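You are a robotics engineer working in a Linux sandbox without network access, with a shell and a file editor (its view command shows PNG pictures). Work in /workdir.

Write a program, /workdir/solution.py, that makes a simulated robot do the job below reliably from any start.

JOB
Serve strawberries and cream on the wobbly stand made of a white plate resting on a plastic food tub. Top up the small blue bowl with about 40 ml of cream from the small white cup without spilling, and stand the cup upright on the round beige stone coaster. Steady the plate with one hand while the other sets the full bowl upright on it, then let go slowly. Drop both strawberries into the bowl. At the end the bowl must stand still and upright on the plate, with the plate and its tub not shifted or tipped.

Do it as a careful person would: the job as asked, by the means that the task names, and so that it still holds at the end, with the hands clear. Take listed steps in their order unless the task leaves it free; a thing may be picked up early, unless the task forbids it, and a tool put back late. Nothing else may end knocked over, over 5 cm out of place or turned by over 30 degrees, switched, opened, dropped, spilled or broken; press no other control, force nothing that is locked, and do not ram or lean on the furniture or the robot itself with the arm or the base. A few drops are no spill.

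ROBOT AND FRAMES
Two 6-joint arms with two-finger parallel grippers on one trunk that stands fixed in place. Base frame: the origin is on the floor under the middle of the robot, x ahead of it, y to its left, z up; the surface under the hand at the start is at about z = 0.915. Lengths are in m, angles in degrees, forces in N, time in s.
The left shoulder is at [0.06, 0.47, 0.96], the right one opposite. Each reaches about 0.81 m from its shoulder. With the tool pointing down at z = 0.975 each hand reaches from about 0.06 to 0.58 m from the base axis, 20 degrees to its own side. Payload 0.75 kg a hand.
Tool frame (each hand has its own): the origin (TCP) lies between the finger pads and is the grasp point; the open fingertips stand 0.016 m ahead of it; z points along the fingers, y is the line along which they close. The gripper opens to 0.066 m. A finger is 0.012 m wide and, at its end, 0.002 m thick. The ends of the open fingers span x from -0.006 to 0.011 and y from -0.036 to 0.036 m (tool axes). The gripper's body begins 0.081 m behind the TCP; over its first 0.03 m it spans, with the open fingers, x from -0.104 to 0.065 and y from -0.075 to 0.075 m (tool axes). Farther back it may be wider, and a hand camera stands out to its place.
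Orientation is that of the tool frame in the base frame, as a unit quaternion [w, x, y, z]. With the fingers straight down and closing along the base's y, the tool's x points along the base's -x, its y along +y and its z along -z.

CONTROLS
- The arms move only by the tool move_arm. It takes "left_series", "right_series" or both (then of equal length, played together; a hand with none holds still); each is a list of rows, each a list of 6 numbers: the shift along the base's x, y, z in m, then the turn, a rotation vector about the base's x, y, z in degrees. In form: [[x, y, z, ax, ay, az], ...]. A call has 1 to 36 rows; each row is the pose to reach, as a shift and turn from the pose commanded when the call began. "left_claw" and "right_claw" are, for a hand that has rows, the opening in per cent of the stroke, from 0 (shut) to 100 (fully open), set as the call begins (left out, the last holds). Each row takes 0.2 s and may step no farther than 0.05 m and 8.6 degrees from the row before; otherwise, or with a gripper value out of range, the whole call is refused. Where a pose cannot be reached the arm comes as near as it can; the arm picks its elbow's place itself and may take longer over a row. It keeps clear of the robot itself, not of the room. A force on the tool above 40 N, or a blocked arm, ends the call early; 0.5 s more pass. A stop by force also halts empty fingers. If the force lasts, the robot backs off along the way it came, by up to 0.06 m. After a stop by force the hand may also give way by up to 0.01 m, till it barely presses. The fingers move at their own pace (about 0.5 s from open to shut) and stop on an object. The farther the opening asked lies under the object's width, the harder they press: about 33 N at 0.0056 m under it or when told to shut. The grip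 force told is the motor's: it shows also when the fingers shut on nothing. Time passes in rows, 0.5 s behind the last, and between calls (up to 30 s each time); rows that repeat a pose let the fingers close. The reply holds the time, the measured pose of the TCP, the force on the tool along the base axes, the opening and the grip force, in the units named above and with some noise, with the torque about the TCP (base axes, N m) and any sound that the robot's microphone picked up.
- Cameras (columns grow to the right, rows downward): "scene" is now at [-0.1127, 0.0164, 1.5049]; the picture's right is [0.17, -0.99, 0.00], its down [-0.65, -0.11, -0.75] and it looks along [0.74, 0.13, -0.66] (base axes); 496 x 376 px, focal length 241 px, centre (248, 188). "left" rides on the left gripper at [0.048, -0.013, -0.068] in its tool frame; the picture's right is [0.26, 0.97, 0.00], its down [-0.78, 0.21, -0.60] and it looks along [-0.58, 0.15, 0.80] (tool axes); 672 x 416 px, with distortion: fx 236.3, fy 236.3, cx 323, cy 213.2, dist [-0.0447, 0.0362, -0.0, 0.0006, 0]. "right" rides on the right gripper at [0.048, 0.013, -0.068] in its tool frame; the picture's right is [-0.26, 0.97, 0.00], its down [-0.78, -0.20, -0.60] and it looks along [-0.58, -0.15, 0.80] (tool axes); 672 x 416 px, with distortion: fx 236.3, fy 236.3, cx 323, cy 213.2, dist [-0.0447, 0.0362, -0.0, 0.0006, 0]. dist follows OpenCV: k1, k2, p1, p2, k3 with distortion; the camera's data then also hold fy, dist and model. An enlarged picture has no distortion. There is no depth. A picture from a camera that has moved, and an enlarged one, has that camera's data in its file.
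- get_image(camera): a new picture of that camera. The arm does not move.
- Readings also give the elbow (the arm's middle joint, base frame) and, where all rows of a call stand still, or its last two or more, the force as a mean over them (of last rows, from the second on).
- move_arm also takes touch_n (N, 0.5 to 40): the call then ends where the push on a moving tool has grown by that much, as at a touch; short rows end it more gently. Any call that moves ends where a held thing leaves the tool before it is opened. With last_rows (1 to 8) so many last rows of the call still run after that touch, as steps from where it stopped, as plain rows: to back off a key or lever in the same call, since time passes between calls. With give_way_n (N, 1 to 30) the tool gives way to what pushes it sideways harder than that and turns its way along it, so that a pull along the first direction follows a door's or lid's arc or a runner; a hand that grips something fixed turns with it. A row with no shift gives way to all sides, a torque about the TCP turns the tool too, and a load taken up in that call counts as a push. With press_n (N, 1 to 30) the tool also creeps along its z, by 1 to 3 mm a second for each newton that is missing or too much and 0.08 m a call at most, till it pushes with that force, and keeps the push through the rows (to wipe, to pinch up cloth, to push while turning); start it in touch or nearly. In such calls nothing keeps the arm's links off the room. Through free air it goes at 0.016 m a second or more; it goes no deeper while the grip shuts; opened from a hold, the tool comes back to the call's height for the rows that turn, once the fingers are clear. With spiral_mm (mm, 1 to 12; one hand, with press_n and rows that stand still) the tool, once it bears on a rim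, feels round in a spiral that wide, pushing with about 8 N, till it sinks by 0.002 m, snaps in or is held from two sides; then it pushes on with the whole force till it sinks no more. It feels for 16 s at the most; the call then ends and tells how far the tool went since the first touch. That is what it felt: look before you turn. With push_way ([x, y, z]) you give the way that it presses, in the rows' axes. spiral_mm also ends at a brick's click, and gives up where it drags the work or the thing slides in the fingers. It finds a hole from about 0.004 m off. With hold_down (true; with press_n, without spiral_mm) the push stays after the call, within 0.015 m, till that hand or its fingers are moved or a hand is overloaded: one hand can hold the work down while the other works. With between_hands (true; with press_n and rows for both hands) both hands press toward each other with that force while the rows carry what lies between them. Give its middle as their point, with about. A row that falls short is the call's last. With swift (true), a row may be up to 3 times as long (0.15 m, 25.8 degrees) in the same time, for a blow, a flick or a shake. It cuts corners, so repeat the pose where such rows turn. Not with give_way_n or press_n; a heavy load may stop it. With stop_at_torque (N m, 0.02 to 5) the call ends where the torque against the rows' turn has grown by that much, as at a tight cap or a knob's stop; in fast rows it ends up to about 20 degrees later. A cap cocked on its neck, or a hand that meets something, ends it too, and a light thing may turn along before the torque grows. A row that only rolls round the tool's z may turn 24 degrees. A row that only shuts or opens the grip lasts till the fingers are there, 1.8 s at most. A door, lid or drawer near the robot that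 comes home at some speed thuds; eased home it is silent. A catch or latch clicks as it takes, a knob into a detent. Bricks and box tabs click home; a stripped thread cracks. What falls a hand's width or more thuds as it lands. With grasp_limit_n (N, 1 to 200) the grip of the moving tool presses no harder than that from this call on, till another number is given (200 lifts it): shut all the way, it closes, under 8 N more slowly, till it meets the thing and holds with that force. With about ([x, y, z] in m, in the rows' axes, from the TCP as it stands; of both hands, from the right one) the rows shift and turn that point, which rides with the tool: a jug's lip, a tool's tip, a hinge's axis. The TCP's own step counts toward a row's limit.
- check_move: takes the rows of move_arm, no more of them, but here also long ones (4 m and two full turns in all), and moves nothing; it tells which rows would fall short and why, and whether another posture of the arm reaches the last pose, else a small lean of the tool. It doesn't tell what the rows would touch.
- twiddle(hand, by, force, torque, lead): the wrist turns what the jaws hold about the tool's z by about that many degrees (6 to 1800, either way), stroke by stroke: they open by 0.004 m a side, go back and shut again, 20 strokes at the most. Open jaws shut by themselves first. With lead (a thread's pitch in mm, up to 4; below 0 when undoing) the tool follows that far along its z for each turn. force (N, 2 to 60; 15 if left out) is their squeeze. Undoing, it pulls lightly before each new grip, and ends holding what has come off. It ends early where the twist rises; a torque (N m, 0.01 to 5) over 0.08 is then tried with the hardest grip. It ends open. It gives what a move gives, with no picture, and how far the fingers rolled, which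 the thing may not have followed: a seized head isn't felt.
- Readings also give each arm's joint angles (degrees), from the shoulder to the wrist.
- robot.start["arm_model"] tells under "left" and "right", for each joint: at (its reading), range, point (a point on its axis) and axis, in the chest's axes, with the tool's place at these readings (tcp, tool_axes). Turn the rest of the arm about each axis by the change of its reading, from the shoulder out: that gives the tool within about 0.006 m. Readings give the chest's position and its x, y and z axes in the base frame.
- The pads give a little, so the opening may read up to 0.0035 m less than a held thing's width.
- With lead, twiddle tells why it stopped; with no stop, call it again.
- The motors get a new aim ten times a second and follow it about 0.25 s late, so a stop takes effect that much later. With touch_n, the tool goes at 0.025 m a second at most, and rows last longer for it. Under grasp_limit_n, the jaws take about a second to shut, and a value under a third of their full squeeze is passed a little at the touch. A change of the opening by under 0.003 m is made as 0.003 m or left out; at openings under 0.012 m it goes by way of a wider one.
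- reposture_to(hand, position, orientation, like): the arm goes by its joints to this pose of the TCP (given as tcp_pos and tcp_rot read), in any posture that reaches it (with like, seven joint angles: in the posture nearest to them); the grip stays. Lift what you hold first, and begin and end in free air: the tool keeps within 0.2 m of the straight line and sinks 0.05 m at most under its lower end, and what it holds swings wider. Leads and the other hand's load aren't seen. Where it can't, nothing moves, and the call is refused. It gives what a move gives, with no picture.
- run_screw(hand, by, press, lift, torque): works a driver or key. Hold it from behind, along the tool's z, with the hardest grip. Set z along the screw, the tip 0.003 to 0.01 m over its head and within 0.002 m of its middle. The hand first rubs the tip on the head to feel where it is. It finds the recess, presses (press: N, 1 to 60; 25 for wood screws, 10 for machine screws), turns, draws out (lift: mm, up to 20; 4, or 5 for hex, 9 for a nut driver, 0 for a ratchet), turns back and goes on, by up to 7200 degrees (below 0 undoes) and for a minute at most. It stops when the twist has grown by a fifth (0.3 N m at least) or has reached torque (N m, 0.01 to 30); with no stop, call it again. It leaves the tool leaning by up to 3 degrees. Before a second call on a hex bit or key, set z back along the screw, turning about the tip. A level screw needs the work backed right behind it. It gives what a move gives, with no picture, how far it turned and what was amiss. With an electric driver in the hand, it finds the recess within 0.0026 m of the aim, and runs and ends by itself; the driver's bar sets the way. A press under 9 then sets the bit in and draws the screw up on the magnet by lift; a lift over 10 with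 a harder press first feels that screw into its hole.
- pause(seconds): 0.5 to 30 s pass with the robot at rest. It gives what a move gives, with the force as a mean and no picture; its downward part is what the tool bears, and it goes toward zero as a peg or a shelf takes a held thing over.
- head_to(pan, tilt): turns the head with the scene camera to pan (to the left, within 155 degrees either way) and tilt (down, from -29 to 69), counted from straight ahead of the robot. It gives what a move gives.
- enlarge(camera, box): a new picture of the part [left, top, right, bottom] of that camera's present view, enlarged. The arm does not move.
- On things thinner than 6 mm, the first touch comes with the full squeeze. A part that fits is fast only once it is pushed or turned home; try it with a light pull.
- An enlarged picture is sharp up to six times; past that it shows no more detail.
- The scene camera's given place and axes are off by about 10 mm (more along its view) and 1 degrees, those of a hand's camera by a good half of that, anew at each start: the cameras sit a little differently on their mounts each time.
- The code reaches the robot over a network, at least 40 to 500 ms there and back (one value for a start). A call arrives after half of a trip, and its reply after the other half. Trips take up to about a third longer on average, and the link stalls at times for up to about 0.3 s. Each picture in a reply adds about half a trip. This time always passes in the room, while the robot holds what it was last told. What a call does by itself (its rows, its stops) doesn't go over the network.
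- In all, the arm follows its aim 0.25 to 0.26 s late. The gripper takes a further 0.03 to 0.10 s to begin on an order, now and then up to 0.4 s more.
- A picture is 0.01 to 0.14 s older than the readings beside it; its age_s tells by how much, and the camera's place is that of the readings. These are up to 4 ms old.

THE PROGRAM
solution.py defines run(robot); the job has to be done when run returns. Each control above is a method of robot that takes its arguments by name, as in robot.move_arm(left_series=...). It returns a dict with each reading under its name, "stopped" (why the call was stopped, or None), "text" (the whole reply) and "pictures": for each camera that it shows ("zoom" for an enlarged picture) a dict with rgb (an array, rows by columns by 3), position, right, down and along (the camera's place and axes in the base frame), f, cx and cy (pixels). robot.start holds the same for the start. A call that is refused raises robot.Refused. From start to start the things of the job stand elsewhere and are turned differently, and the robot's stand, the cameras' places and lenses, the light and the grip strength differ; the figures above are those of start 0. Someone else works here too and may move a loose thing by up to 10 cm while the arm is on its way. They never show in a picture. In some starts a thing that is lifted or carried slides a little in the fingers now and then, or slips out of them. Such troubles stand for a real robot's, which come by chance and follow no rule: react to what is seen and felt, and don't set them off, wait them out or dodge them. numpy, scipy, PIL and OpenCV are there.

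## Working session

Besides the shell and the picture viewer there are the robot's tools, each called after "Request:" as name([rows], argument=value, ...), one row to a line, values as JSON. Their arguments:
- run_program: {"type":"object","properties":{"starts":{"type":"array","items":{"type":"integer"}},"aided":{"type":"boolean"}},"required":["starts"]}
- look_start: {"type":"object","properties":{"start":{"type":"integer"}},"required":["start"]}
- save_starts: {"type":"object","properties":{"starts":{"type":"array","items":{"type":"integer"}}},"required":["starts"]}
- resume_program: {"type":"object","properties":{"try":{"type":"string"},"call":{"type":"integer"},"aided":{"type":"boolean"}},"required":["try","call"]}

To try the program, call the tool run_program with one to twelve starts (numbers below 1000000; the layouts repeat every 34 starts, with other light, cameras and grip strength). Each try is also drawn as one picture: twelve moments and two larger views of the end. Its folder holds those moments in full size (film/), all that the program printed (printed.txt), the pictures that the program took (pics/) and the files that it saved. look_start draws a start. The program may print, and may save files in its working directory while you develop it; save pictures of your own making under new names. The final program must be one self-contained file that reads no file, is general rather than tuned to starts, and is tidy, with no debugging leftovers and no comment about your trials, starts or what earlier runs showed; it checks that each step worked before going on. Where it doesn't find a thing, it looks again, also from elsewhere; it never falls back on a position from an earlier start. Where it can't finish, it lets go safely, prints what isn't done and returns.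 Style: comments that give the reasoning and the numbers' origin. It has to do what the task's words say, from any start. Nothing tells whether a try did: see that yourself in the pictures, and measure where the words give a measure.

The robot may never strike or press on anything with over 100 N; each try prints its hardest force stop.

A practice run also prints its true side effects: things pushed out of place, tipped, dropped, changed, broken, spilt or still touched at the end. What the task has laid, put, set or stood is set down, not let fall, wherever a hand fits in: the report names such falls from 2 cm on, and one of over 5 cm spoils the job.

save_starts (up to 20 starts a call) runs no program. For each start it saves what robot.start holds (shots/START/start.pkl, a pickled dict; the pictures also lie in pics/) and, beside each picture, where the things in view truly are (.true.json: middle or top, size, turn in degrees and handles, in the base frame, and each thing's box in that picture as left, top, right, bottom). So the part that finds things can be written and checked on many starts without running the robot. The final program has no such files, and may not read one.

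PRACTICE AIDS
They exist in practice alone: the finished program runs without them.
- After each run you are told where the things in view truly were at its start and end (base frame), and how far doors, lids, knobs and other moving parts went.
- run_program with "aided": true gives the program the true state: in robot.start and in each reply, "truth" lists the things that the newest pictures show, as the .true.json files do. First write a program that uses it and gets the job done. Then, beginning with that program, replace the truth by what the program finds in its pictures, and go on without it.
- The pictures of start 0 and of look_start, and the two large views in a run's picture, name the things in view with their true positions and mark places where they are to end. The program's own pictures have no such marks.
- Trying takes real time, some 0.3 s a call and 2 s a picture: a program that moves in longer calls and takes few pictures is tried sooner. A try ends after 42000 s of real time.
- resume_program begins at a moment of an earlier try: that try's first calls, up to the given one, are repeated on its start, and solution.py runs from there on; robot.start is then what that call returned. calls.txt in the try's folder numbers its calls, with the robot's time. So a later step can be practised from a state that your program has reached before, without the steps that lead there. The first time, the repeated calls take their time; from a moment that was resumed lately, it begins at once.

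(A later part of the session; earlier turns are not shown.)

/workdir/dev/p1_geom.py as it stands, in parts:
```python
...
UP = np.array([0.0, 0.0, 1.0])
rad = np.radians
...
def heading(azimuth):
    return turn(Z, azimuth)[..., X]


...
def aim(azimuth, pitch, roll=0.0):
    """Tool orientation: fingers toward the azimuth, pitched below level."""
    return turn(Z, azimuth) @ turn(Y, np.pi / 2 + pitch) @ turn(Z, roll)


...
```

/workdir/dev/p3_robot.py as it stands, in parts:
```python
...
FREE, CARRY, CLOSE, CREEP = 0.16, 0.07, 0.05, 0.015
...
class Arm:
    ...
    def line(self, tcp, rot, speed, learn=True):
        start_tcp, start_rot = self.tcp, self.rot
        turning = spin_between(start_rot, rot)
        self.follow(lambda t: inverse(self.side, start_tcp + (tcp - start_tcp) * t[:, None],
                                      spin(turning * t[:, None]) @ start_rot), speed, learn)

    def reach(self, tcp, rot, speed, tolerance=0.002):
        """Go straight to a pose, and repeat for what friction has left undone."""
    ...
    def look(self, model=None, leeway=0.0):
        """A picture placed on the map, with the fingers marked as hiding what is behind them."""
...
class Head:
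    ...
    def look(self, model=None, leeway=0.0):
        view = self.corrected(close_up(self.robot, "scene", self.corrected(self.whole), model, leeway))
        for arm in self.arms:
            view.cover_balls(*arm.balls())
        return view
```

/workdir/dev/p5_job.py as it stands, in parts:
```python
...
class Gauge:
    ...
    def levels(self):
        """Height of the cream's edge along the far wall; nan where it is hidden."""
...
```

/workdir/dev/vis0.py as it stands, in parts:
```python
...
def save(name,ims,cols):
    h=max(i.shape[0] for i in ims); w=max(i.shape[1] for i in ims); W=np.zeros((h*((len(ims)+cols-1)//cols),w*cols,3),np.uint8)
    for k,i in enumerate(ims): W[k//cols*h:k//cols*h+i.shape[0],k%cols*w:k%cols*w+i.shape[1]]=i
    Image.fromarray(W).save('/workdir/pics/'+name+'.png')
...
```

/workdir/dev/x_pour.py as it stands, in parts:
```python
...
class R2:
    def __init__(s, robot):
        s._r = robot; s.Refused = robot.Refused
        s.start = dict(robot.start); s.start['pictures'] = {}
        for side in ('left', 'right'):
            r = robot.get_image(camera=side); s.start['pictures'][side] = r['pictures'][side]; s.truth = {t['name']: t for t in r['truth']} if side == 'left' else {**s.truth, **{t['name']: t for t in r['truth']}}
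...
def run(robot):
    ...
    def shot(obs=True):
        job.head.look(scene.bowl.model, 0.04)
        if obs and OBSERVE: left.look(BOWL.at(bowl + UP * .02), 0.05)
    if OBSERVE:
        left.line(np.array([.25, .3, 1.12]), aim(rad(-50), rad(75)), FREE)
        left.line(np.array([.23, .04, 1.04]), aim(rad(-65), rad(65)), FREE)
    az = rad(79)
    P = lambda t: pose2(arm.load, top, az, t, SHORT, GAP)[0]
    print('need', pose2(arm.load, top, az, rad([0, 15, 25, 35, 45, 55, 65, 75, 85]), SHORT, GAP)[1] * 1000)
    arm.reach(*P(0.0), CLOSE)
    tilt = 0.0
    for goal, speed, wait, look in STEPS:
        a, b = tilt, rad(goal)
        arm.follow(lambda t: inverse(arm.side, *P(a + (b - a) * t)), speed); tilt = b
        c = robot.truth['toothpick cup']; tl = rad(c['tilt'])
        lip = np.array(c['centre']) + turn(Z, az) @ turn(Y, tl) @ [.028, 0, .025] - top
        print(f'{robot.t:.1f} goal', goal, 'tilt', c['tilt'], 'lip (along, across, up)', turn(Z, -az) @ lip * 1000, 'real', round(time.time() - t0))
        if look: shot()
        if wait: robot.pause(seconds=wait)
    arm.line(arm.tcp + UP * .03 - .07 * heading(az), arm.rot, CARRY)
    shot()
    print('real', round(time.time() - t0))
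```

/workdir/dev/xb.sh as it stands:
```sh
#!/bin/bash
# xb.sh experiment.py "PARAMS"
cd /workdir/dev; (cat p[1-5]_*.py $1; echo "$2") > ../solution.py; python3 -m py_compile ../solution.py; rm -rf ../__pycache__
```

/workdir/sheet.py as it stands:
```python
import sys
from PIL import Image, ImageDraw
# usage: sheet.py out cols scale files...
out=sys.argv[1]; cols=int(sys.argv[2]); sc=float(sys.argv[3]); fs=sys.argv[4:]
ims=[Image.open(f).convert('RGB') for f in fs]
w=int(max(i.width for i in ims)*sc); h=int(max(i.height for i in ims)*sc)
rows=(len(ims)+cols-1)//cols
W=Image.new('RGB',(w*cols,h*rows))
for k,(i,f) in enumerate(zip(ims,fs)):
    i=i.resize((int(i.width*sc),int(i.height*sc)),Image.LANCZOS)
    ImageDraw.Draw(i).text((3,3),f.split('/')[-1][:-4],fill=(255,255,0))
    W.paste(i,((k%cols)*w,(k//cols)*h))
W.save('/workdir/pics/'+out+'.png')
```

Request:
resume_program(try="009_start16", call=87, aided=true)

```text
start 16: the program crashed; ended at 108 s after 5 calls; force stops 0; side effects: toothpick cup is still touched; picture: runs/010_start16/film.png
truly, at the start (base frame, m): toothpick cup middle [0.581, -0.221, 0.94], turned 24.0 degrees; meal bowl middle [0.302, -0.12, 0.945], turned 88.0 degrees; sandstone coaster middle [0.57, -0.12, 0.918], turned 90.0 degrees; side plate middle [0.41, 0.01, 0.988], turned 90.0 degrees; hulled strawberry middle [0.37, 0.37, 0.933], turned 90.0 degrees; hulled strawberry middle [0.4, 0.25, 0.933], turned 90.0 degrees; bread roll middle [0.448, 0.58, 0.962]; lid middle [0.41, 0.01, 0.973], turned 90.0 degrees; food tub middle [0.41, 0.01, 0.945], turned 90.0 degrees; crossword book middle [0.45, 0.585, 0.921], turned 78.0 degrees; coupon book middle [0.455, 0.615, 0.937], turned 74.0 degrees
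truly, at the end (base frame, m): toothpick cup middle [0.298, -0.139, 1.008], turned 142.0 degrees; meal bowl middle [0.302, -0.12, 0.945], turned 88.0 degrees; sandstone coaster middle [0.57, -0.12, 0.918], turned 90.0 degrees; side plate middle [0.41, 0.01, 0.988], turned 90.0 degrees; hulled strawberry middle [0.37, 0.37, 0.933], turned 90.0 degrees; hulled strawberry middle [0.4, 0.25, 0.933], turned 90.0 degrees; food tub middle [0.41, 0.01, 0.945], turned 90.0 degrees; bread roll middle [0.448, 0.58, 0.962]; crossword book middle [0.45, 0.585, 0.921], turned 78.0 degrees; coupon book middle [0.455, 0.615, 0.937], turned 74.0 degrees; television cord middle [0.336, -0.542, 0.933]; island linen top drawer middle [0.49, -0.4, 0.735], slid to 0.0 (shut 0.0, open 0.4); wrapped straw middle [0.57, 0.19, 0.918], turned 82.0 degrees
truly, parts that move: island linen top drawer slides from 0 (shut) to 400 (open) mm: 0 at the start, 0 to 0 on the way, 0 at the end
Traceback (most recent call last):
  File "solution.py", line 1456, in run
    job.head.angles = HEAD_POSES[0]; job.head.whole = View(robot.get_image(camera="scene")["pictures"]["scene"])
                                                           ~~~~~~~~~~~~~~~^^^^^^^^^^^^^^^^
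  File "solution.py", line 1449, in call
    r = getattr(s._r, name)(*a, **k); s.t = r['time']
                                            ~^^^^^^^^
KeyError: 'time'
```

```bash
cd /workdir/dev; sed -i "s/s.t = r\['time'\]/s.t = r.get('time', getattr(s, '_t', 0)); s._t = s.t/; s/s._r = robot; s.Refused/s._r = robot; s._t = 0; s.Refused/" x_pour.py; ./xb.sh x_pour.py "OBSERVE=True; SHORT=.020; GAP=.006; STEPS=[(28,.07,0,False),(44,.03,0,True),(56,.03,0,True),(68,.03,2,True),(20,.08,0,False)]"
```

```text
(no output)
```

Request:
resume_program(try="009_start16", call=87, aided=true)

```text
start 16: the program ran to its end; ended at 152 s after 23 calls; force stops 0; side effects: toothpick cup is still touched; picture: runs/011_start16/film.png
truly, at the start (base frame, m): toothpick cup middle [0.581, -0.221, 0.94], turned 24.0 degrees; meal bowl middle [0.302, -0.12, 0.945], turned 88.0 degrees; sandstone coaster middle [0.57, -0.12, 0.918], turned 90.0 degrees; side plate middle [0.41, 0.01, 0.988], turned 90.0 degrees; hulled strawberry middle [0.37, 0.37, 0.933], turned 90.0 degrees; hulled strawberry middle [0.4, 0.25, 0.933], turned 90.0 degrees; bread roll middle [0.448, 0.58, 0.962]; lid middle [0.41, 0.01, 0.973], turned 90.0 degrees; food tub middle [0.41, 0.01, 0.945], turned 90.0 degrees; crossword book middle [0.45, 0.585, 0.921], turned 78.0 degrees; coupon book middle [0.455, 0.615, 0.937], turned 74.0 degrees
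truly, at the end (base frame, m): toothpick cup middle [0.281, -0.247, 1.047], turned 140.0 degrees; meal bowl middle [0.302, -0.12, 0.945], turned 88.0 degrees; sandstone coaster middle [0.57, -0.12, 0.918], turned 90.0 degrees; side plate middle [0.41, 0.01, 0.988], turned 90.0 degrees; hulled strawberry middle [0.37, 0.37, 0.933], turned 90.0 degrees; hulled strawberry middle [0.4, 0.25, 0.933], turned 90.0 degrees; television power button middle [0.41, -0.294, 1.005], slid to -0.0 (shut 0.0, open 0.002); lid middle [0.41, 0.01, 0.973], turned 90.0 degrees; food tub middle [0.41, 0.01, 0.945], turned 90.0 degrees; television cord middle [0.336, -0.542, 0.933]; television middle [0.41, -0.585, 1.093], turned 90.0 degrees; wrapped straw middle [0.57, 0.19, 0.918], turned 82.0 degrees; island linen top drawer middle [0.49, -0.4, 0.735], slid to 0.0 (shut 0.0, open 0.4); television plug middle [0.305, -0.674, 0.994], turned -180.0 degrees
truly, parts that move: island linen top drawer slides from 0 (shut) to 400 (open) mm: 0 at the start, 0 to 0 on the way, 0 at the end; television power button slides from 0 (shut) to 2 (open) mm: -0 at the start, -0 to -0 on the way, -0 at the end
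error [-1.   2.  -5.4]
need [56.  52.3 48.  38.2 30.8 24.8 19.9 14.4  9.6]
123.4 goal 28 tilt 29 lip (along, across, up) [-21.7  -4.2  45.3] real 103
128.8 goal 44 tilt 45 lip (along, across, up) [-22.8  -4.6  34.9] real 230
133.9 goal 56 tilt 56 lip (along, across, up) [-19.9  -3.8  28.8] real 347
138.9 goal 68 tilt 68 lip (along, across, up) [-21.5  -4.6  24.4] real 439
148.3 goal 20 tilt 20 lip (along, across, up) [-21.6  -2.8  53.9] real 551
real 566
```

```bash
cd /workdir; R=runs/011_start16; ls $R/pics/*zoom.png; python3 sheet.py a 2 1.2 $R/pics/*zoom.png
```

```text
runs/011_start16/pics/117_zoom.png
runs/011_start16/pics/118_zoom.png
runs/011_start16/pics/121_zoom.png
runs/011_start16/pics/122_zoom.png
runs/011_start16/pics/124_zoom.png
runs/011_start16/pics/125_zoom.png
runs/011_start16/pics/131_zoom.png
runs/011_start16/pics/132_zoom.png
```

View /workdir/pics/a.png

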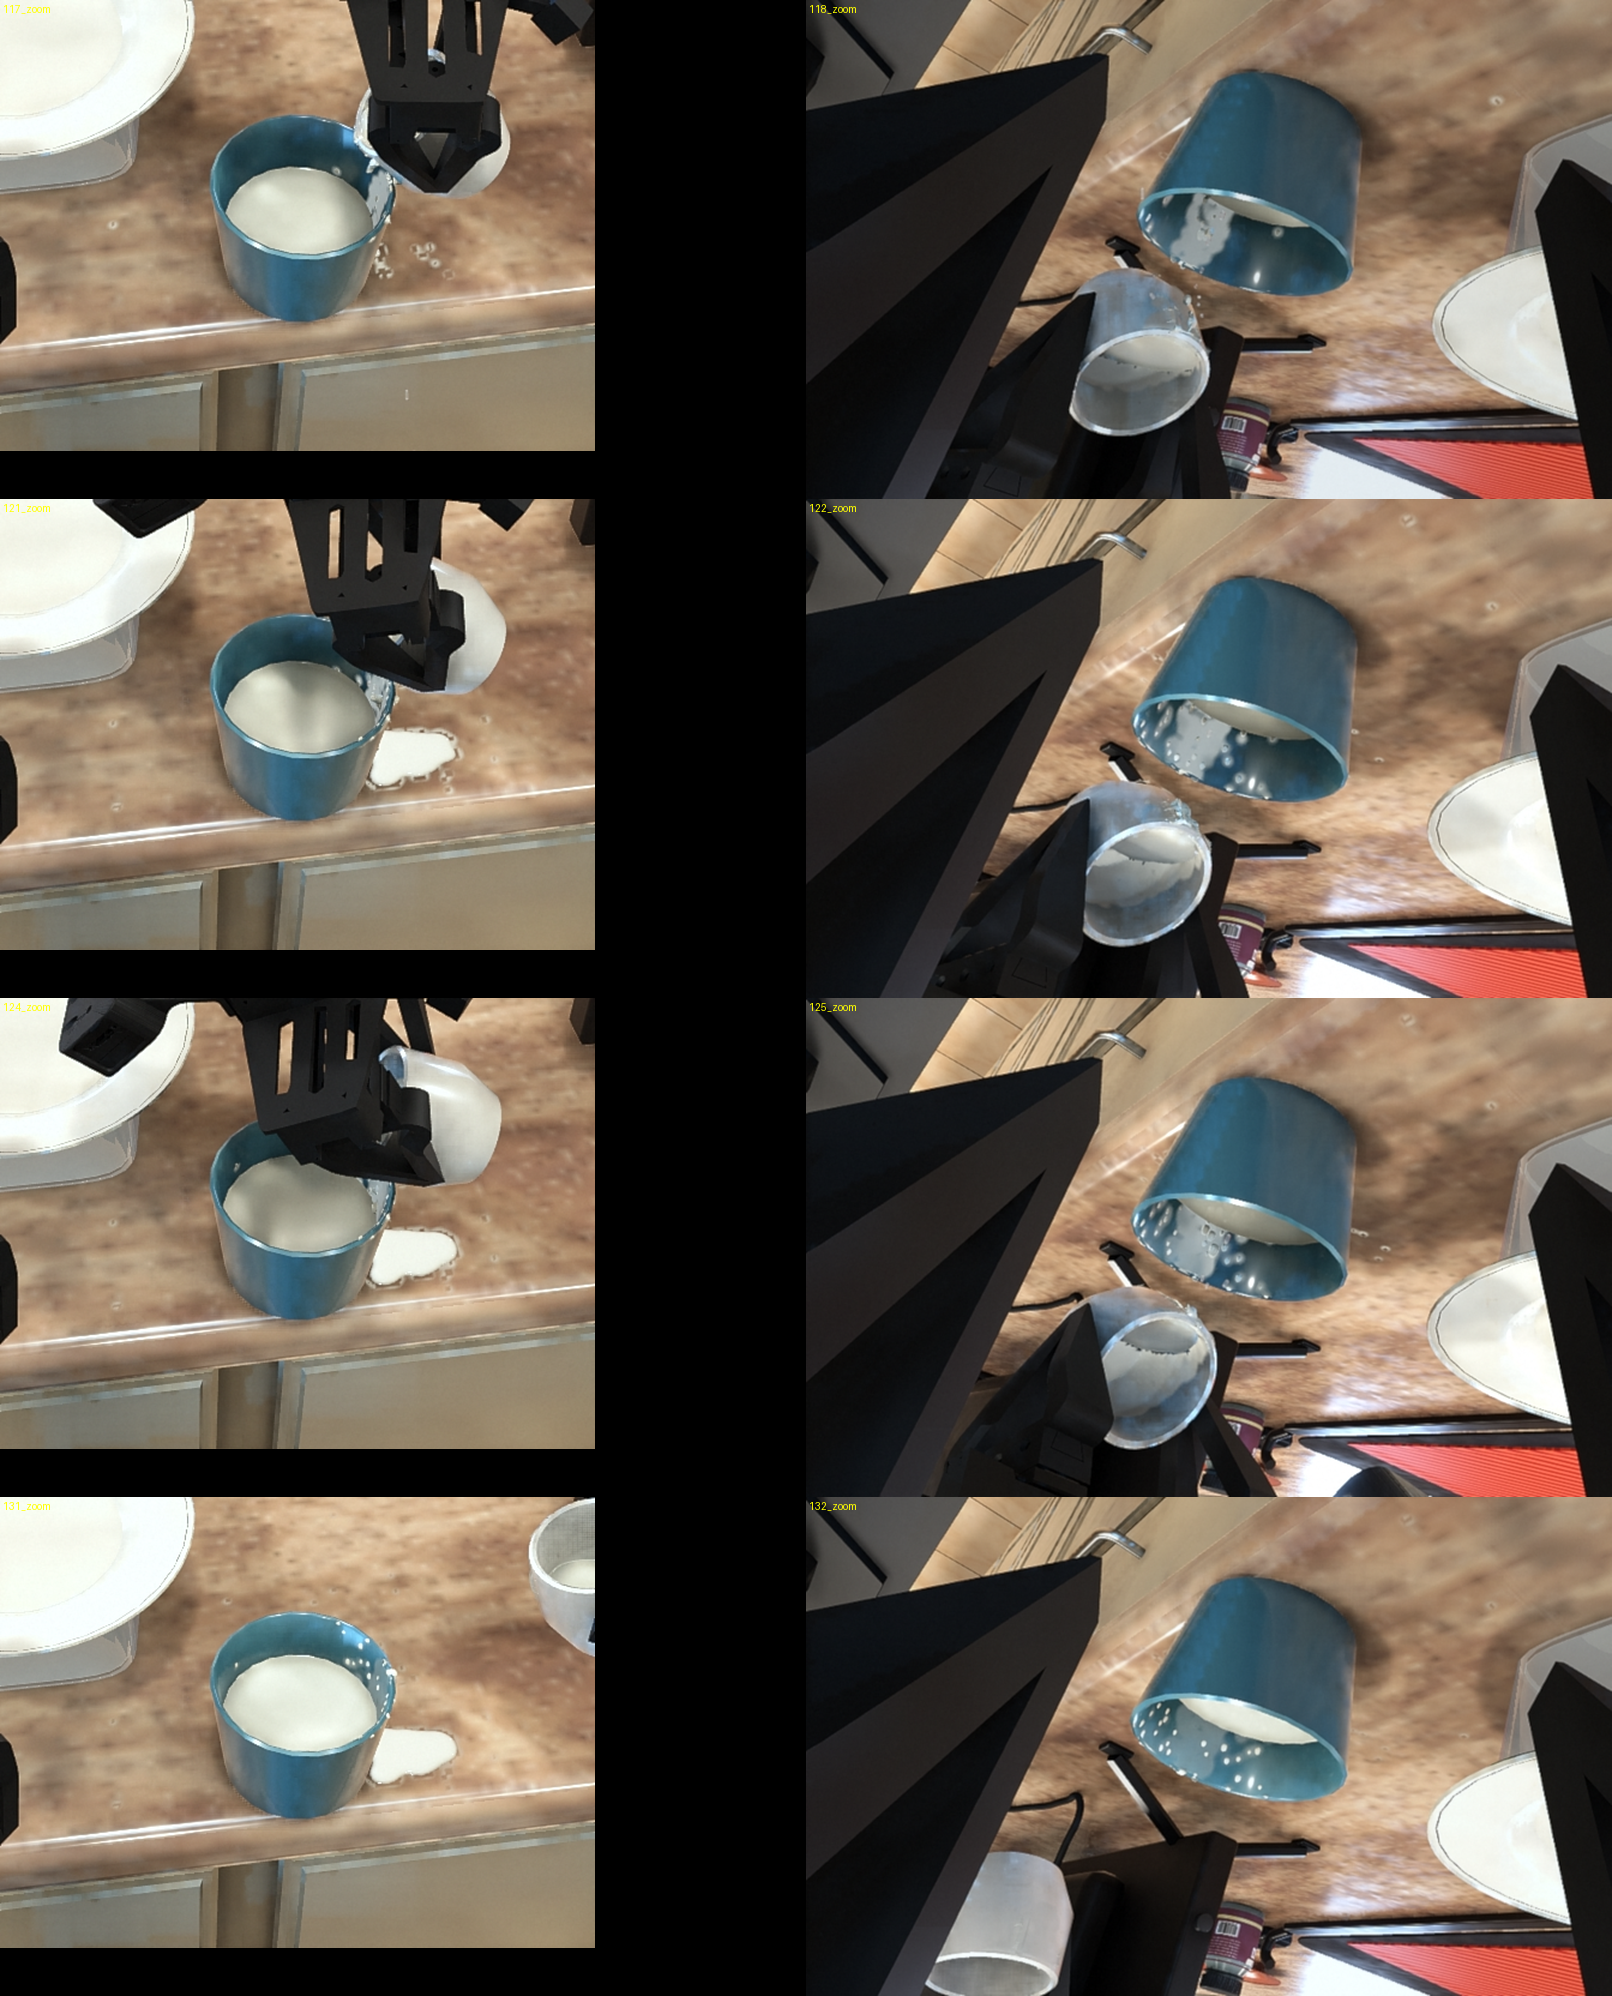

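```bash
cd /workdir; R=runs/009_start16; python3 - <<'E'
from PIL import Image
im=Image.open('/workdir/runs/009_start16/film.png'); print(im.size)
w,h=im.size
im.crop((0,int(h*0.55),w,h)).save('/workdir/pics/b.png')
E
python3 sheet.py a 3 1.0 $R/pics/193_zoom.png $R/pics/194_zoom.png $R/pics/198_zoom.png $R/pics/204_zoom.png $R/pics/213_zoom.png $R/pics/175_zoom.png
```

```text
(1280, 1000)
```

View /workdir/pics/a.png

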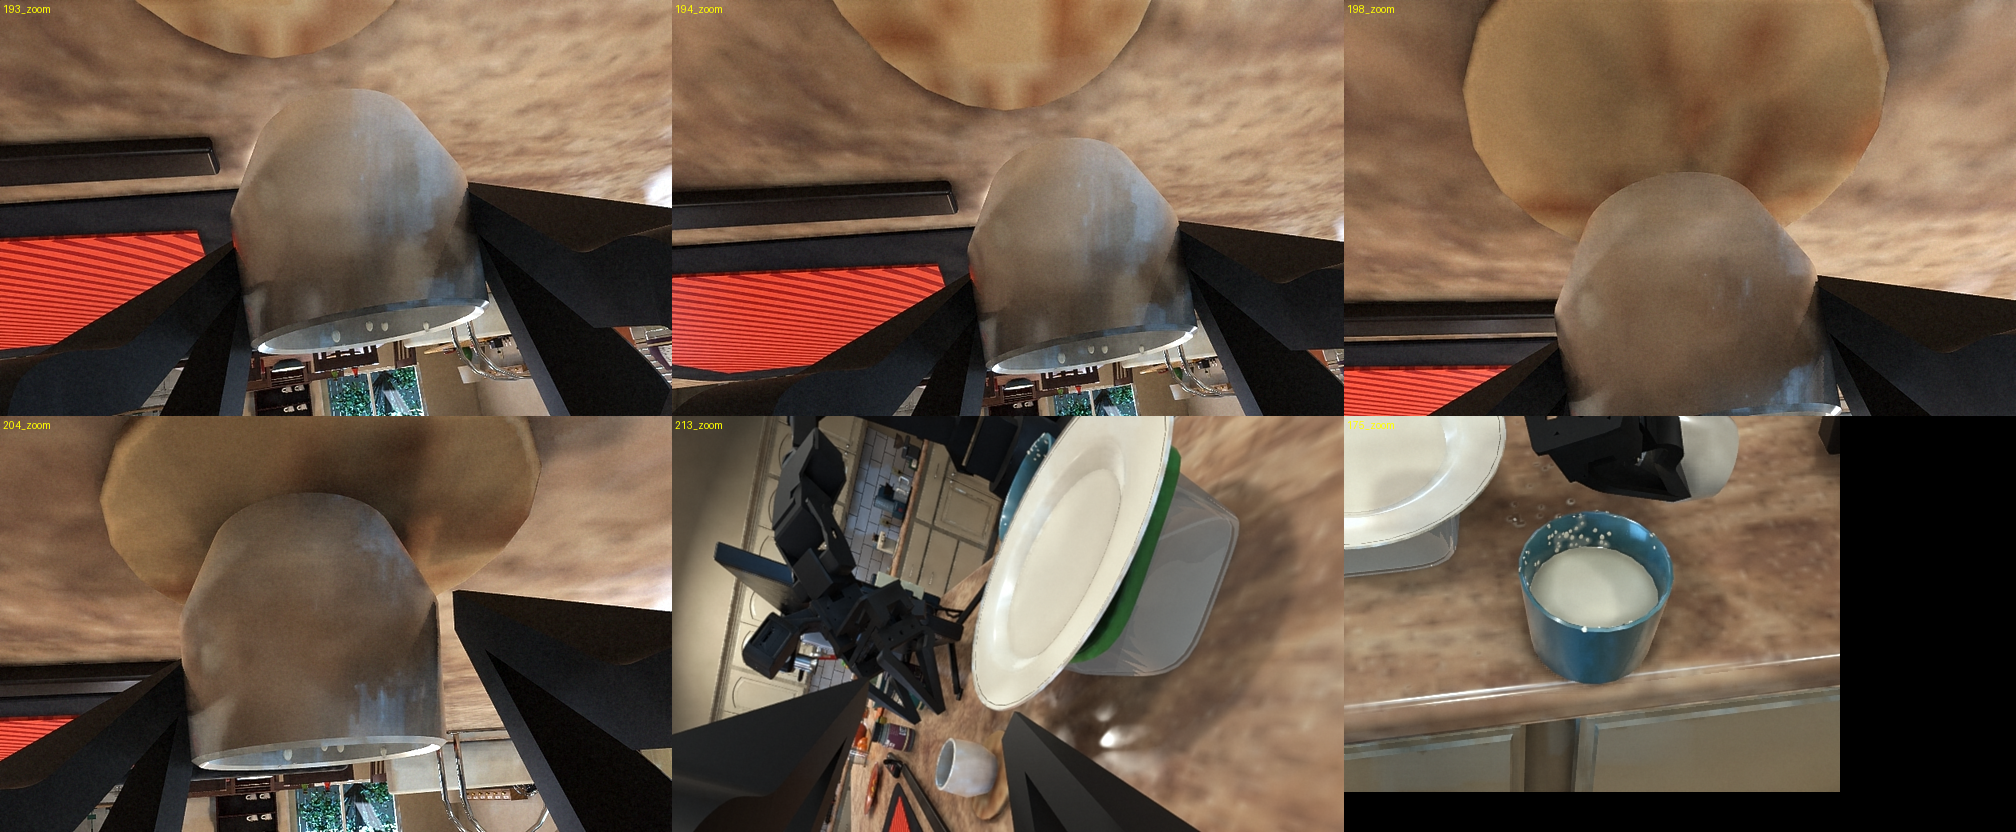

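View /workdir/pics/b.png

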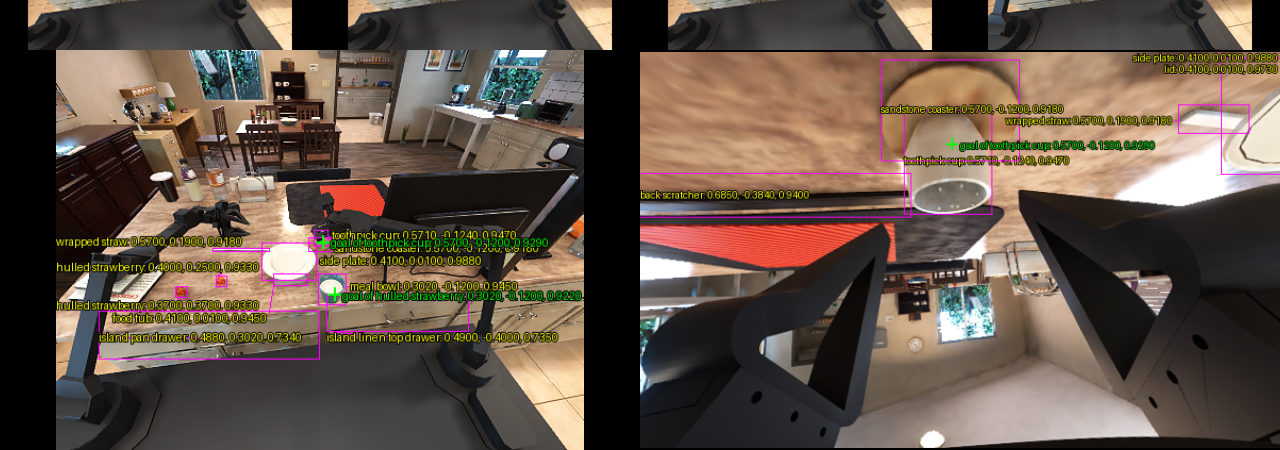

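```bash
cd /workdir/dev; python3 - <<'E'
s=open('x_pour.py').read()
s=s.replace("""    arm.line(arm.tcp + UP * .03 - .07 * heading(az), arm.rot, CARRY)
    shot()
""","""    arm.line(np.array([.39, -.15, 1.08]), aim(rad(60), rad(55)), FREE * .7)
    arm.look()
    shot(False)
    g = object.__new__(Gauge); g.scene = scene; print('levels', g.levels() * 1000)
""").replace("arm.reach(*P(0.0), CLOSE)","arm.line(*P(0.0), CLOSE)")
open('x_pour.py','w').write(s)
E
./xb.sh x_pour.py "OBSERVE=False; SHORT=.0; GAP=.006; STEPS=[(22,.10,0,False),(68,.14,1,True),(15,.14,0,False)]"
```

```text
(no output)
```

Request:
resume_program(try="009_start16", call=87, aided=true)

```text
start 16: the program ran to its end; ended at 127 s after 15 calls; force stops 0; side effects: toothpick cup is still touched; picture: runs/012_start16/film.png
truly, at the start (base frame, m): toothpick cup middle [0.581, -0.221, 0.94], turned 24.0 degrees; meal bowl middle [0.302, -0.12, 0.945], turned 88.0 degrees; sandstone coaster middle [0.57, -0.12, 0.918], turned 90.0 degrees; side plate middle [0.41, 0.01, 0.988], turned 90.0 degrees; hulled strawberry middle [0.37, 0.37, 0.933], turned 90.0 degrees; hulled strawberry middle [0.4, 0.25, 0.933], turned 90.0 degrees; bread roll middle [0.448, 0.58, 0.962]; lid middle [0.41, 0.01, 0.973], turned 90.0 degrees; food tub middle [0.41, 0.01, 0.945], turned 90.0 degrees; crossword book middle [0.45, 0.585, 0.921], turned 78.0 degrees; coupon book middle [0.455, 0.615, 0.937], turned 74.0 degrees
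truly, at the end (base frame, m): toothpick cup middle [0.392, -0.151, 1.074], turned 119.0 degrees; meal bowl middle [0.302, -0.12, 0.945], turned 88.0 degrees; sandstone coaster middle [0.57, -0.12, 0.918], turned 90.0 degrees; side plate middle [0.41, 0.01, 0.988], turned 90.0 degrees; hulled strawberry middle [0.37, 0.37, 0.933], turned 90.0 degrees; hulled strawberry middle [0.4, 0.25, 0.933], turned 90.0 degrees; lid middle [0.41, 0.01, 0.973], turned 90.0 degrees; food tub middle [0.41, 0.01, 0.945], turned 90.0 degrees; bread roll middle [0.448, 0.58, 0.962]; crossword book middle [0.45, 0.585, 0.921], turned 78.0 degrees; coupon book middle [0.455, 0.615, 0.937], turned 74.0 degrees; back scratcher middle [0.685, -0.384, 0.94], turned 91.0 degrees; wrapped straw middle [0.57, 0.19, 0.918], turned 82.0 degrees; television cord middle [0.336, -0.542, 0.933]; television middle [0.41, -0.585, 1.093], turned 90.0 degrees; island linen top drawer middle [0.49, -0.4, 0.735], slid to 0.0 (shut 0.0, open 0.4)
truly, parts that move: island linen top drawer slides from 0 (shut) to 400 (open) mm: 0 at the start, 0 to 0 on the way, 0 at the end
error [-1.   2.  -5.4]
need [56.  48.4 44.1 40.3 36.7 29.7 21.5 14.   7.3]
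112.8 goal 22 tilt 23 lip (along, across, up) [-2.5 -3.3 45.1] real 63
116.6 goal 68 tilt 68 lip (along, across, up) [ 0.9 -4.3 23.4] real 147
123.1 goal 15 tilt 16 lip (along, across, up) [-1.5 -1.8 49.3] real 235
levels [34.1 34.5 34.1 34.  50.8 34.5 34.8 34.4 34.2 46.2 34.7 34.9 34.7 34.6 35.  35.2 35.4 35.4 35.3 35.3 35.3 35.6 35.4 35.5 35.4 35.6 35.8 35.6 35.4 35.7 35.8 35.9 35.7 35.6 35.7 35.8 36.  53.9 35.5
 35.6 36.1 36.1 35.8 35.8 35.7]
real 253
```

```bash
cd /workdir; R=runs/012_start16; python3 sheet.py a 3 1.0 $R/pics/*zoom.png
```

```text
(no output)
```

View /workdir/pics/a.png

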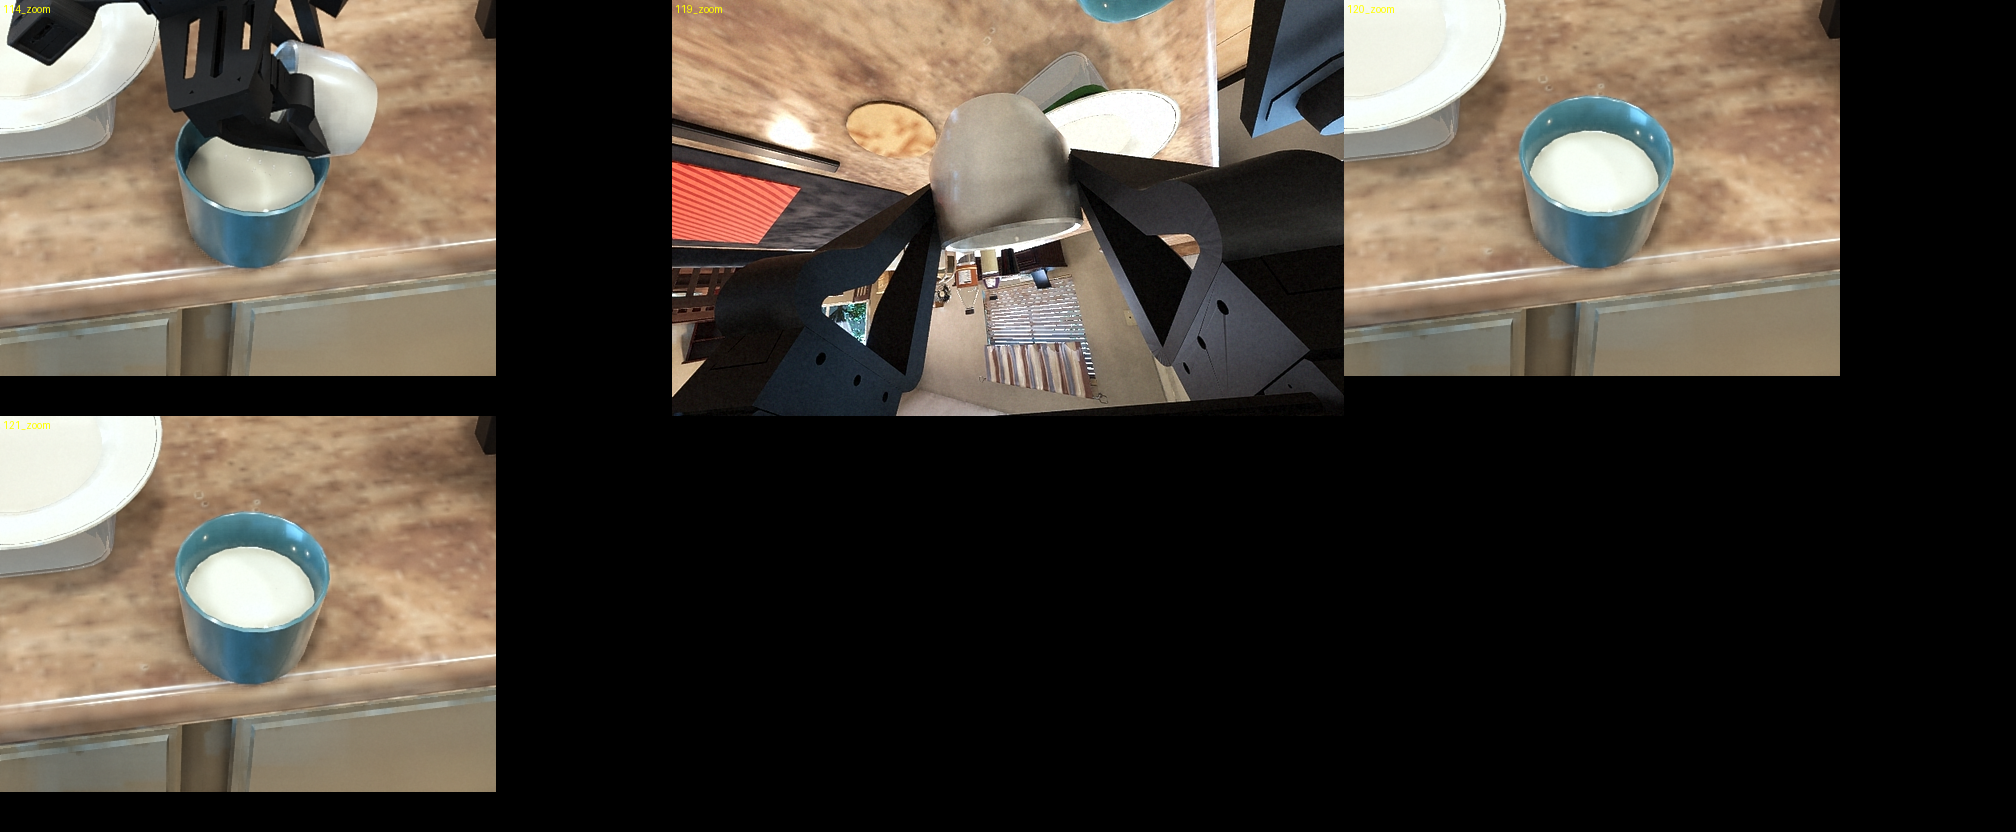

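```bash
cd /workdir
ls runs/007_start0/pics | tr '\n' ' '; R=runs/009_start16; ls $R/pics/*zoom.png | sed -n '1,8p;28,42p' | tr '\n' ' '; python3 sheet.py a 3 1.0 $R/f004* $R/f028* $R/f029* $R/f030*  $R/f027* $R/f062*
```

```text
000_left.json 000_left.png 000_right.json 000_right.png 000_scene.json 000_scene.png 010_scene.json 010_scene.png 011_zoom.json 011_zoom.png 012_zoom.json 012_zoom.png 019_zoom.json 019_zoom.png 021_zoom.json 021_zoom.png 023_zoom.json 023_zoom.png 026_zoom.json 026_zoom.png 028_zoom.json 028_zoom.png 030_zoom.json 030_zoom.png 034_zoom.json 034_zoom.png runs/009_start16/pics/011_zoom.png runs/009_start16/pics/012_zoom.png runs/009_start16/pics/013_zoom.png runs/009_start16/pics/014_zoom.png runs/009_start16/pics/015_zoom.png runs/009_start16/pics/016_zoom.png runs/009_start16/pics/017_zoom.png runs/009_start16/pics/018_zoom.png runs/009_start16/pics/047_zoom.png runs/009_start16/pics/048_zoom.png runs/009_start16/pics/049_zoom.png runs/009_start16/pics/050_zoom.png runs/009_start16/pics/053_zoom.png runs/009_start16/pics/054_zoom.png runs/009_start16/pics/057_zoom.png runs/009_start16/pics/058_zoom.png runs/009_start16/pics/059_zoom.png runs/009_start16/pics/065_zoom.png runs/009_start16/pics/066_zoom.png runs/009_start16/pics/070_zoom.png runs/009_start16/pics/076_zoom.png runs/009_start16/pics/079_zoom.png runs/009_start16/pics/083_zoom.png 
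```

View /workdir/pics/a.png

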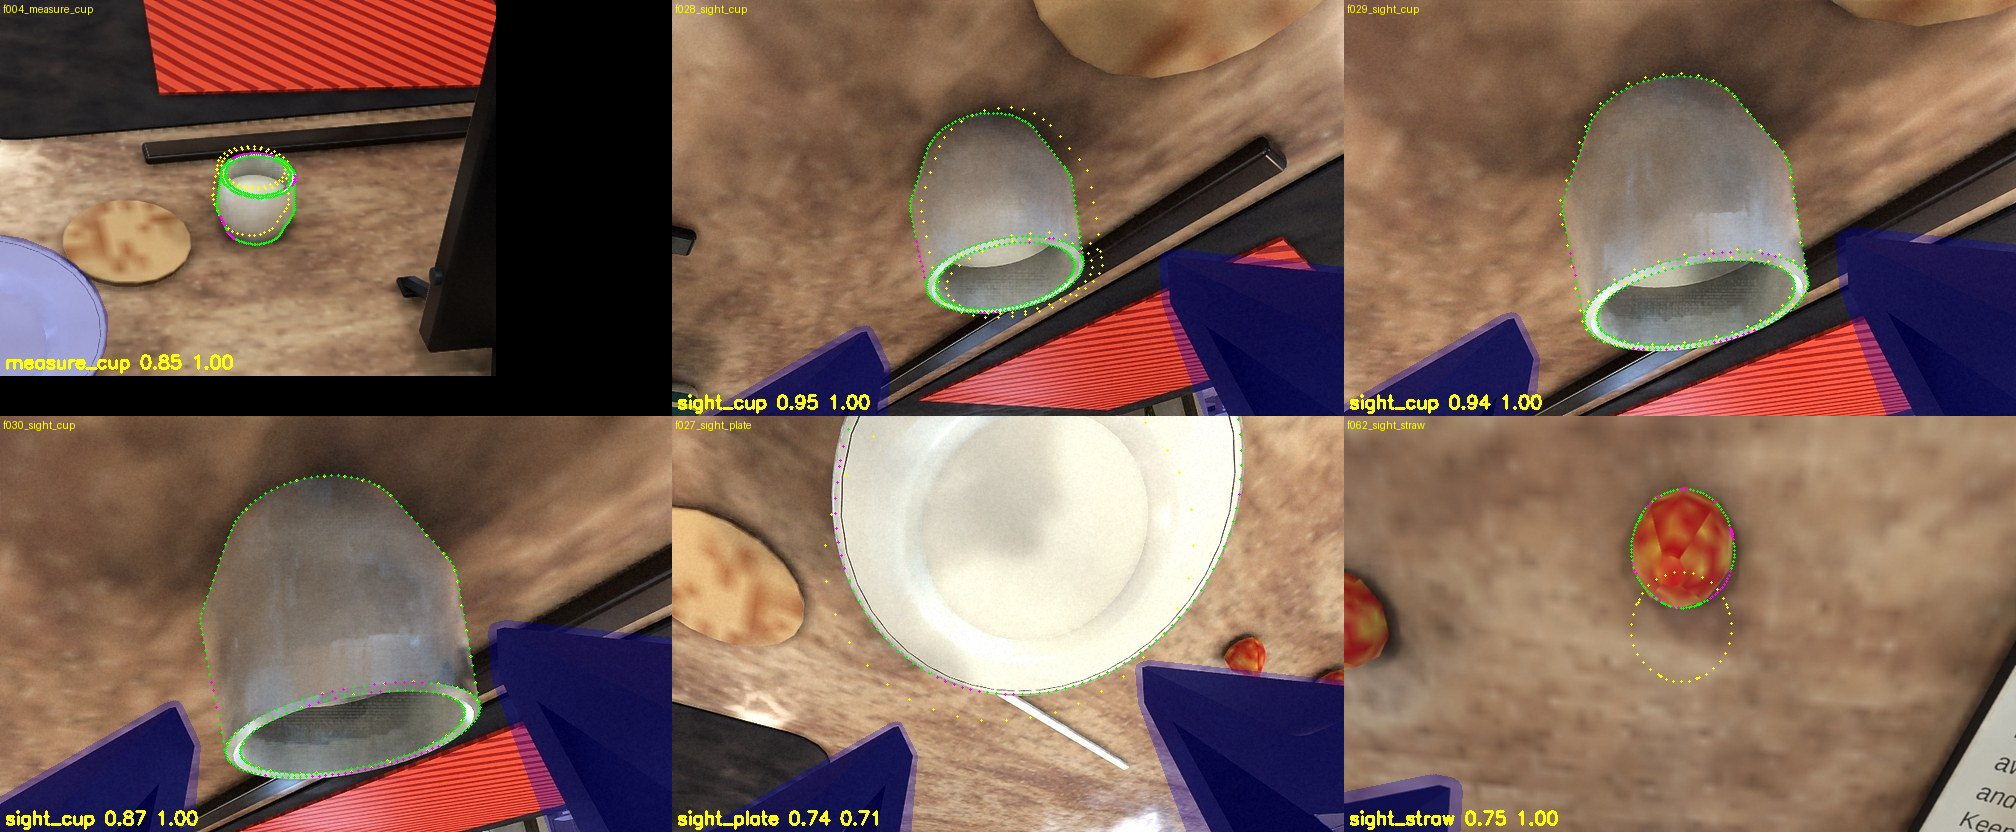

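```bash
cd /workdir/dev; cat vis0.py | head -30; echo ----; cat v2.py; echo ----; cat dbg.py; cat ../runs/009_start16/pics/011_zoom.json; ls ../runs/006_start0/pics/*.png | wc -l; cat ../runs/007_start0/solution.py | sed -n '/^def run/,$p' | head -50
```

```text
import numpy as np, cv2, json, copy
from scipy.spatial.transform import Rotation as Rot
from scipy import ndimage as ndi
from PIL import Image
def load(path):
    p=json.load(open(path+'.json')); p={k:(np.array(v) if isinstance(v,list) else v) for k,v in p.items()}
    p['rgb']=np.array(Image.open(path+'.png').convert('RGB')); return p
class View:
    def __init__(s,p):
        s.rgb=p['rgb'].astype(np.float32); s.pos=np.array(p['position'],float)
        s.axes=Rot.from_matrix(np.array([p['right'],p['down'],p['along']])).as_matrix()
        s.f=np.array([p['f'],p.get('fy',p['f'])]); s.c=np.array([p['cx'],p['cy']]); s.dist=np.array(p.get('dist',np.zeros(5)),float)
    def moved(s,x):
        v=copy.copy(s); v.pos=s.pos+x[:3]; v.axes=s.axes@Rot.from_rotvec(x[3:6]).as_matrix().T; return v
    def project(s,P):
        d=(np.asarray(P)-s.pos)@s.axes.T; x,y=d[...,0]/d[...,2],d[...,1]/d[...,2]
        k1,k2,p1,p2,k3=s.dist; r2=x*x+y*y; g=1+r2*(k1+r2*(k2+r2*k3))
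        return np.stack([x*g+2*p1*x*y+p2*(r2+2*x*x),y*g+p1*(r2+2*y*y)+2*p2*x*y],-1)*s.f+s.c-0.5
    def ray(s,uv):
        n=(np.asarray(uv,float).reshape(-1,1,2)+0.5-s.c)/s.f
        n=cv2.undistortPointsIter(n,np.eye(3),s.dist,None,None,(3,30,1e-9)).reshape(-1,2)
        return np.c_[n,np.ones(len(n))]@s.axes
    def on_plane(s,uv,val,ax=2):
        d=s.ray(uv); return s.pos+d*((val-s.pos[ax])/d[:,ax])[:,None]
def circle(c,r,z,n=72):
    a=np.arange(n)*2*np.pi/n; u=np.c_[np.cos(a),np.sin(a),0*a]; t=np.c_[-np.sin(a),np.cos(a),0*a]
    return c+u*r+[0,0,z],t,u
def outline(eye,c,prof,n=72):
    "silhouette below the rim"
    e=eye-c; rho=np.hypot(*e[:2]); ph=np.arctan2(e[1],e[0]); P=[];T=[];U=[]
----
import os,pickle,json,glob,time
exec(open('p1_geom.py').read()+open('p2_vision.py').read()+open('dbg.py').read())
np.set_printoptions(precision=1,suppress=True,linewidth=200)
ims=[]
cup=np.array([.597,-.238,.915]); bowl=np.array([.44,-.226,.915]); plate=np.array([.41,.01,.978])
for n,T,p in(('007_zoom',CUP,cup),('012_zoom',CUP,cup),('021_zoom',BOWL,bowl),('003_right',BOWL,bowl),('003_right',PLATE,plate),('028_left',PLATE,plate)):
    v=View(vis0.load('../runs/006_start0/pics/'+n)); t=time.time()
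    d=v.depth(p); f=Fit(lambda x:v.moved(x,v.eye+v.axes[2]*.08),T.at(p),np.zeros(6),spread(.01,.01,.01,.05,.05,.05),(.02+.06*d)*v.focal/d)
    print(n,f.mean[:3]*1000,np.degrees(f.mean[3:]),round(f.support,2),round(f.seen,2),np.sqrt(np.diag(f.cov))[:3]*1000,np.degrees(np.sqrt(np.diag(f.cov))[3:]),round(time.time()-t,2)); ims.append(overlay(f))
vis0.save('a',ims,3)
----
import vis0
def overlay(fit,scale=1):
    v=fit.view_of(fit.mean); im=np.ascontiguousarray(v.rgb.copy()); im[v.covered>0]=im[v.covered>0]//2+np.uint8([0,0,60])
    c,p,px0,n=trace(fit.view_of(fit.prior),fit.model)
    for u in px0[::2]:
        if np.all(np.abs(u)<5000): cv2.circle(im,tuple(int(round(x)) for x in u),1,(255,255,0),-1)
    c,p,px,n=trace(v,fit.model)
    if len(p):
        per=1e-3*v.focal/np.median(v.depth(p)); fine=max(1.5,.6*per); d,f=nearest_edges(v,c,px,n,fine,per); good=f&(np.abs(d)<.7*fine)
        for u,g in zip(px,good):
            if np.all(np.abs(u)<5000): cv2.circle(im,tuple(int(round(x)) for x in u),1,(0,255,0) if g else (255,0,255),-1)
    cv2.putText(im,f'{fit.support:.2f} {fit.seen:.2f}',(5,im.shape[0]-8),0,.6,(255,255,0),2)
    return im
{"position": [-0.113, -0.0131, 1.5033], "right": [-0.1379, -0.9904, 0.0], "down": [-0.6621, 0.0922, -0.7437], "along": [0.7366, -0.1026, -0.6685], "f": 199.8, "cx": 248.0, "cy": 188.0, "age_s": 0.036}16
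def run(robot):
    L=Arm(robot,'left',robot.start); R=Arm(robot,'right',robot.start)
    T={}
    for t in robot.start['truth']: T[t['name']]=np.array(t['centre'])
    plate=T['side plate']
    for A,az in((L,20),(R,-20)):
        q=ik(A.side,A.p,A.R); q1=np.radians([0,-37,106,0,111,0]); q1[0]=q[0]; q1[5]=q[5]
        A.joint(q1); q1[0]=np.radians(az); q1[5]=0; A.joint(q1)
    robot.head_to(pan=-8,tilt=42)
    sc=robot.get_image(camera='scene')['pictures']['scene']
    zoom(robot,'scene',sc,plate,0.11)
    zoom(robot,'scene',sc,plate+[0.05,-0.2,-0.03],0.24)
    L.joint(ik('left',[0.34,0.27,1.1],tool(-35,80)))
    R.joint(np.radians([45,-37,106,0,111,0])); R.joint(ik('right',[0.29,-0.18,1.13],tool(45,80)))
    for A in (L,R):
        for o in (100,50,15):
            A.line(A.p,hold=4,**{A.side+'_claw':o})
            p=robot.enlarge(camera=A.side,box=[183,120,463,293])['pictures']['zoom']
            print(A.side,A.r[A.side+'_gripper_width'])
    b=plate+[-0.01,0.24,-0.055]; az=np.degrees(np.arctan2(b[1]-.47,b[0]-.06)); t=tool(az,50)
    L.line(b-0.13*t[:,2],t,left_claw=100); L.line(b-0.05*t[:,2],t,hold=2)
    robot.enlarge(camera='left',box=[183,80,463,253])
    pickle.dump((L.log,R.log),open('log.pkl','wb'))
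```

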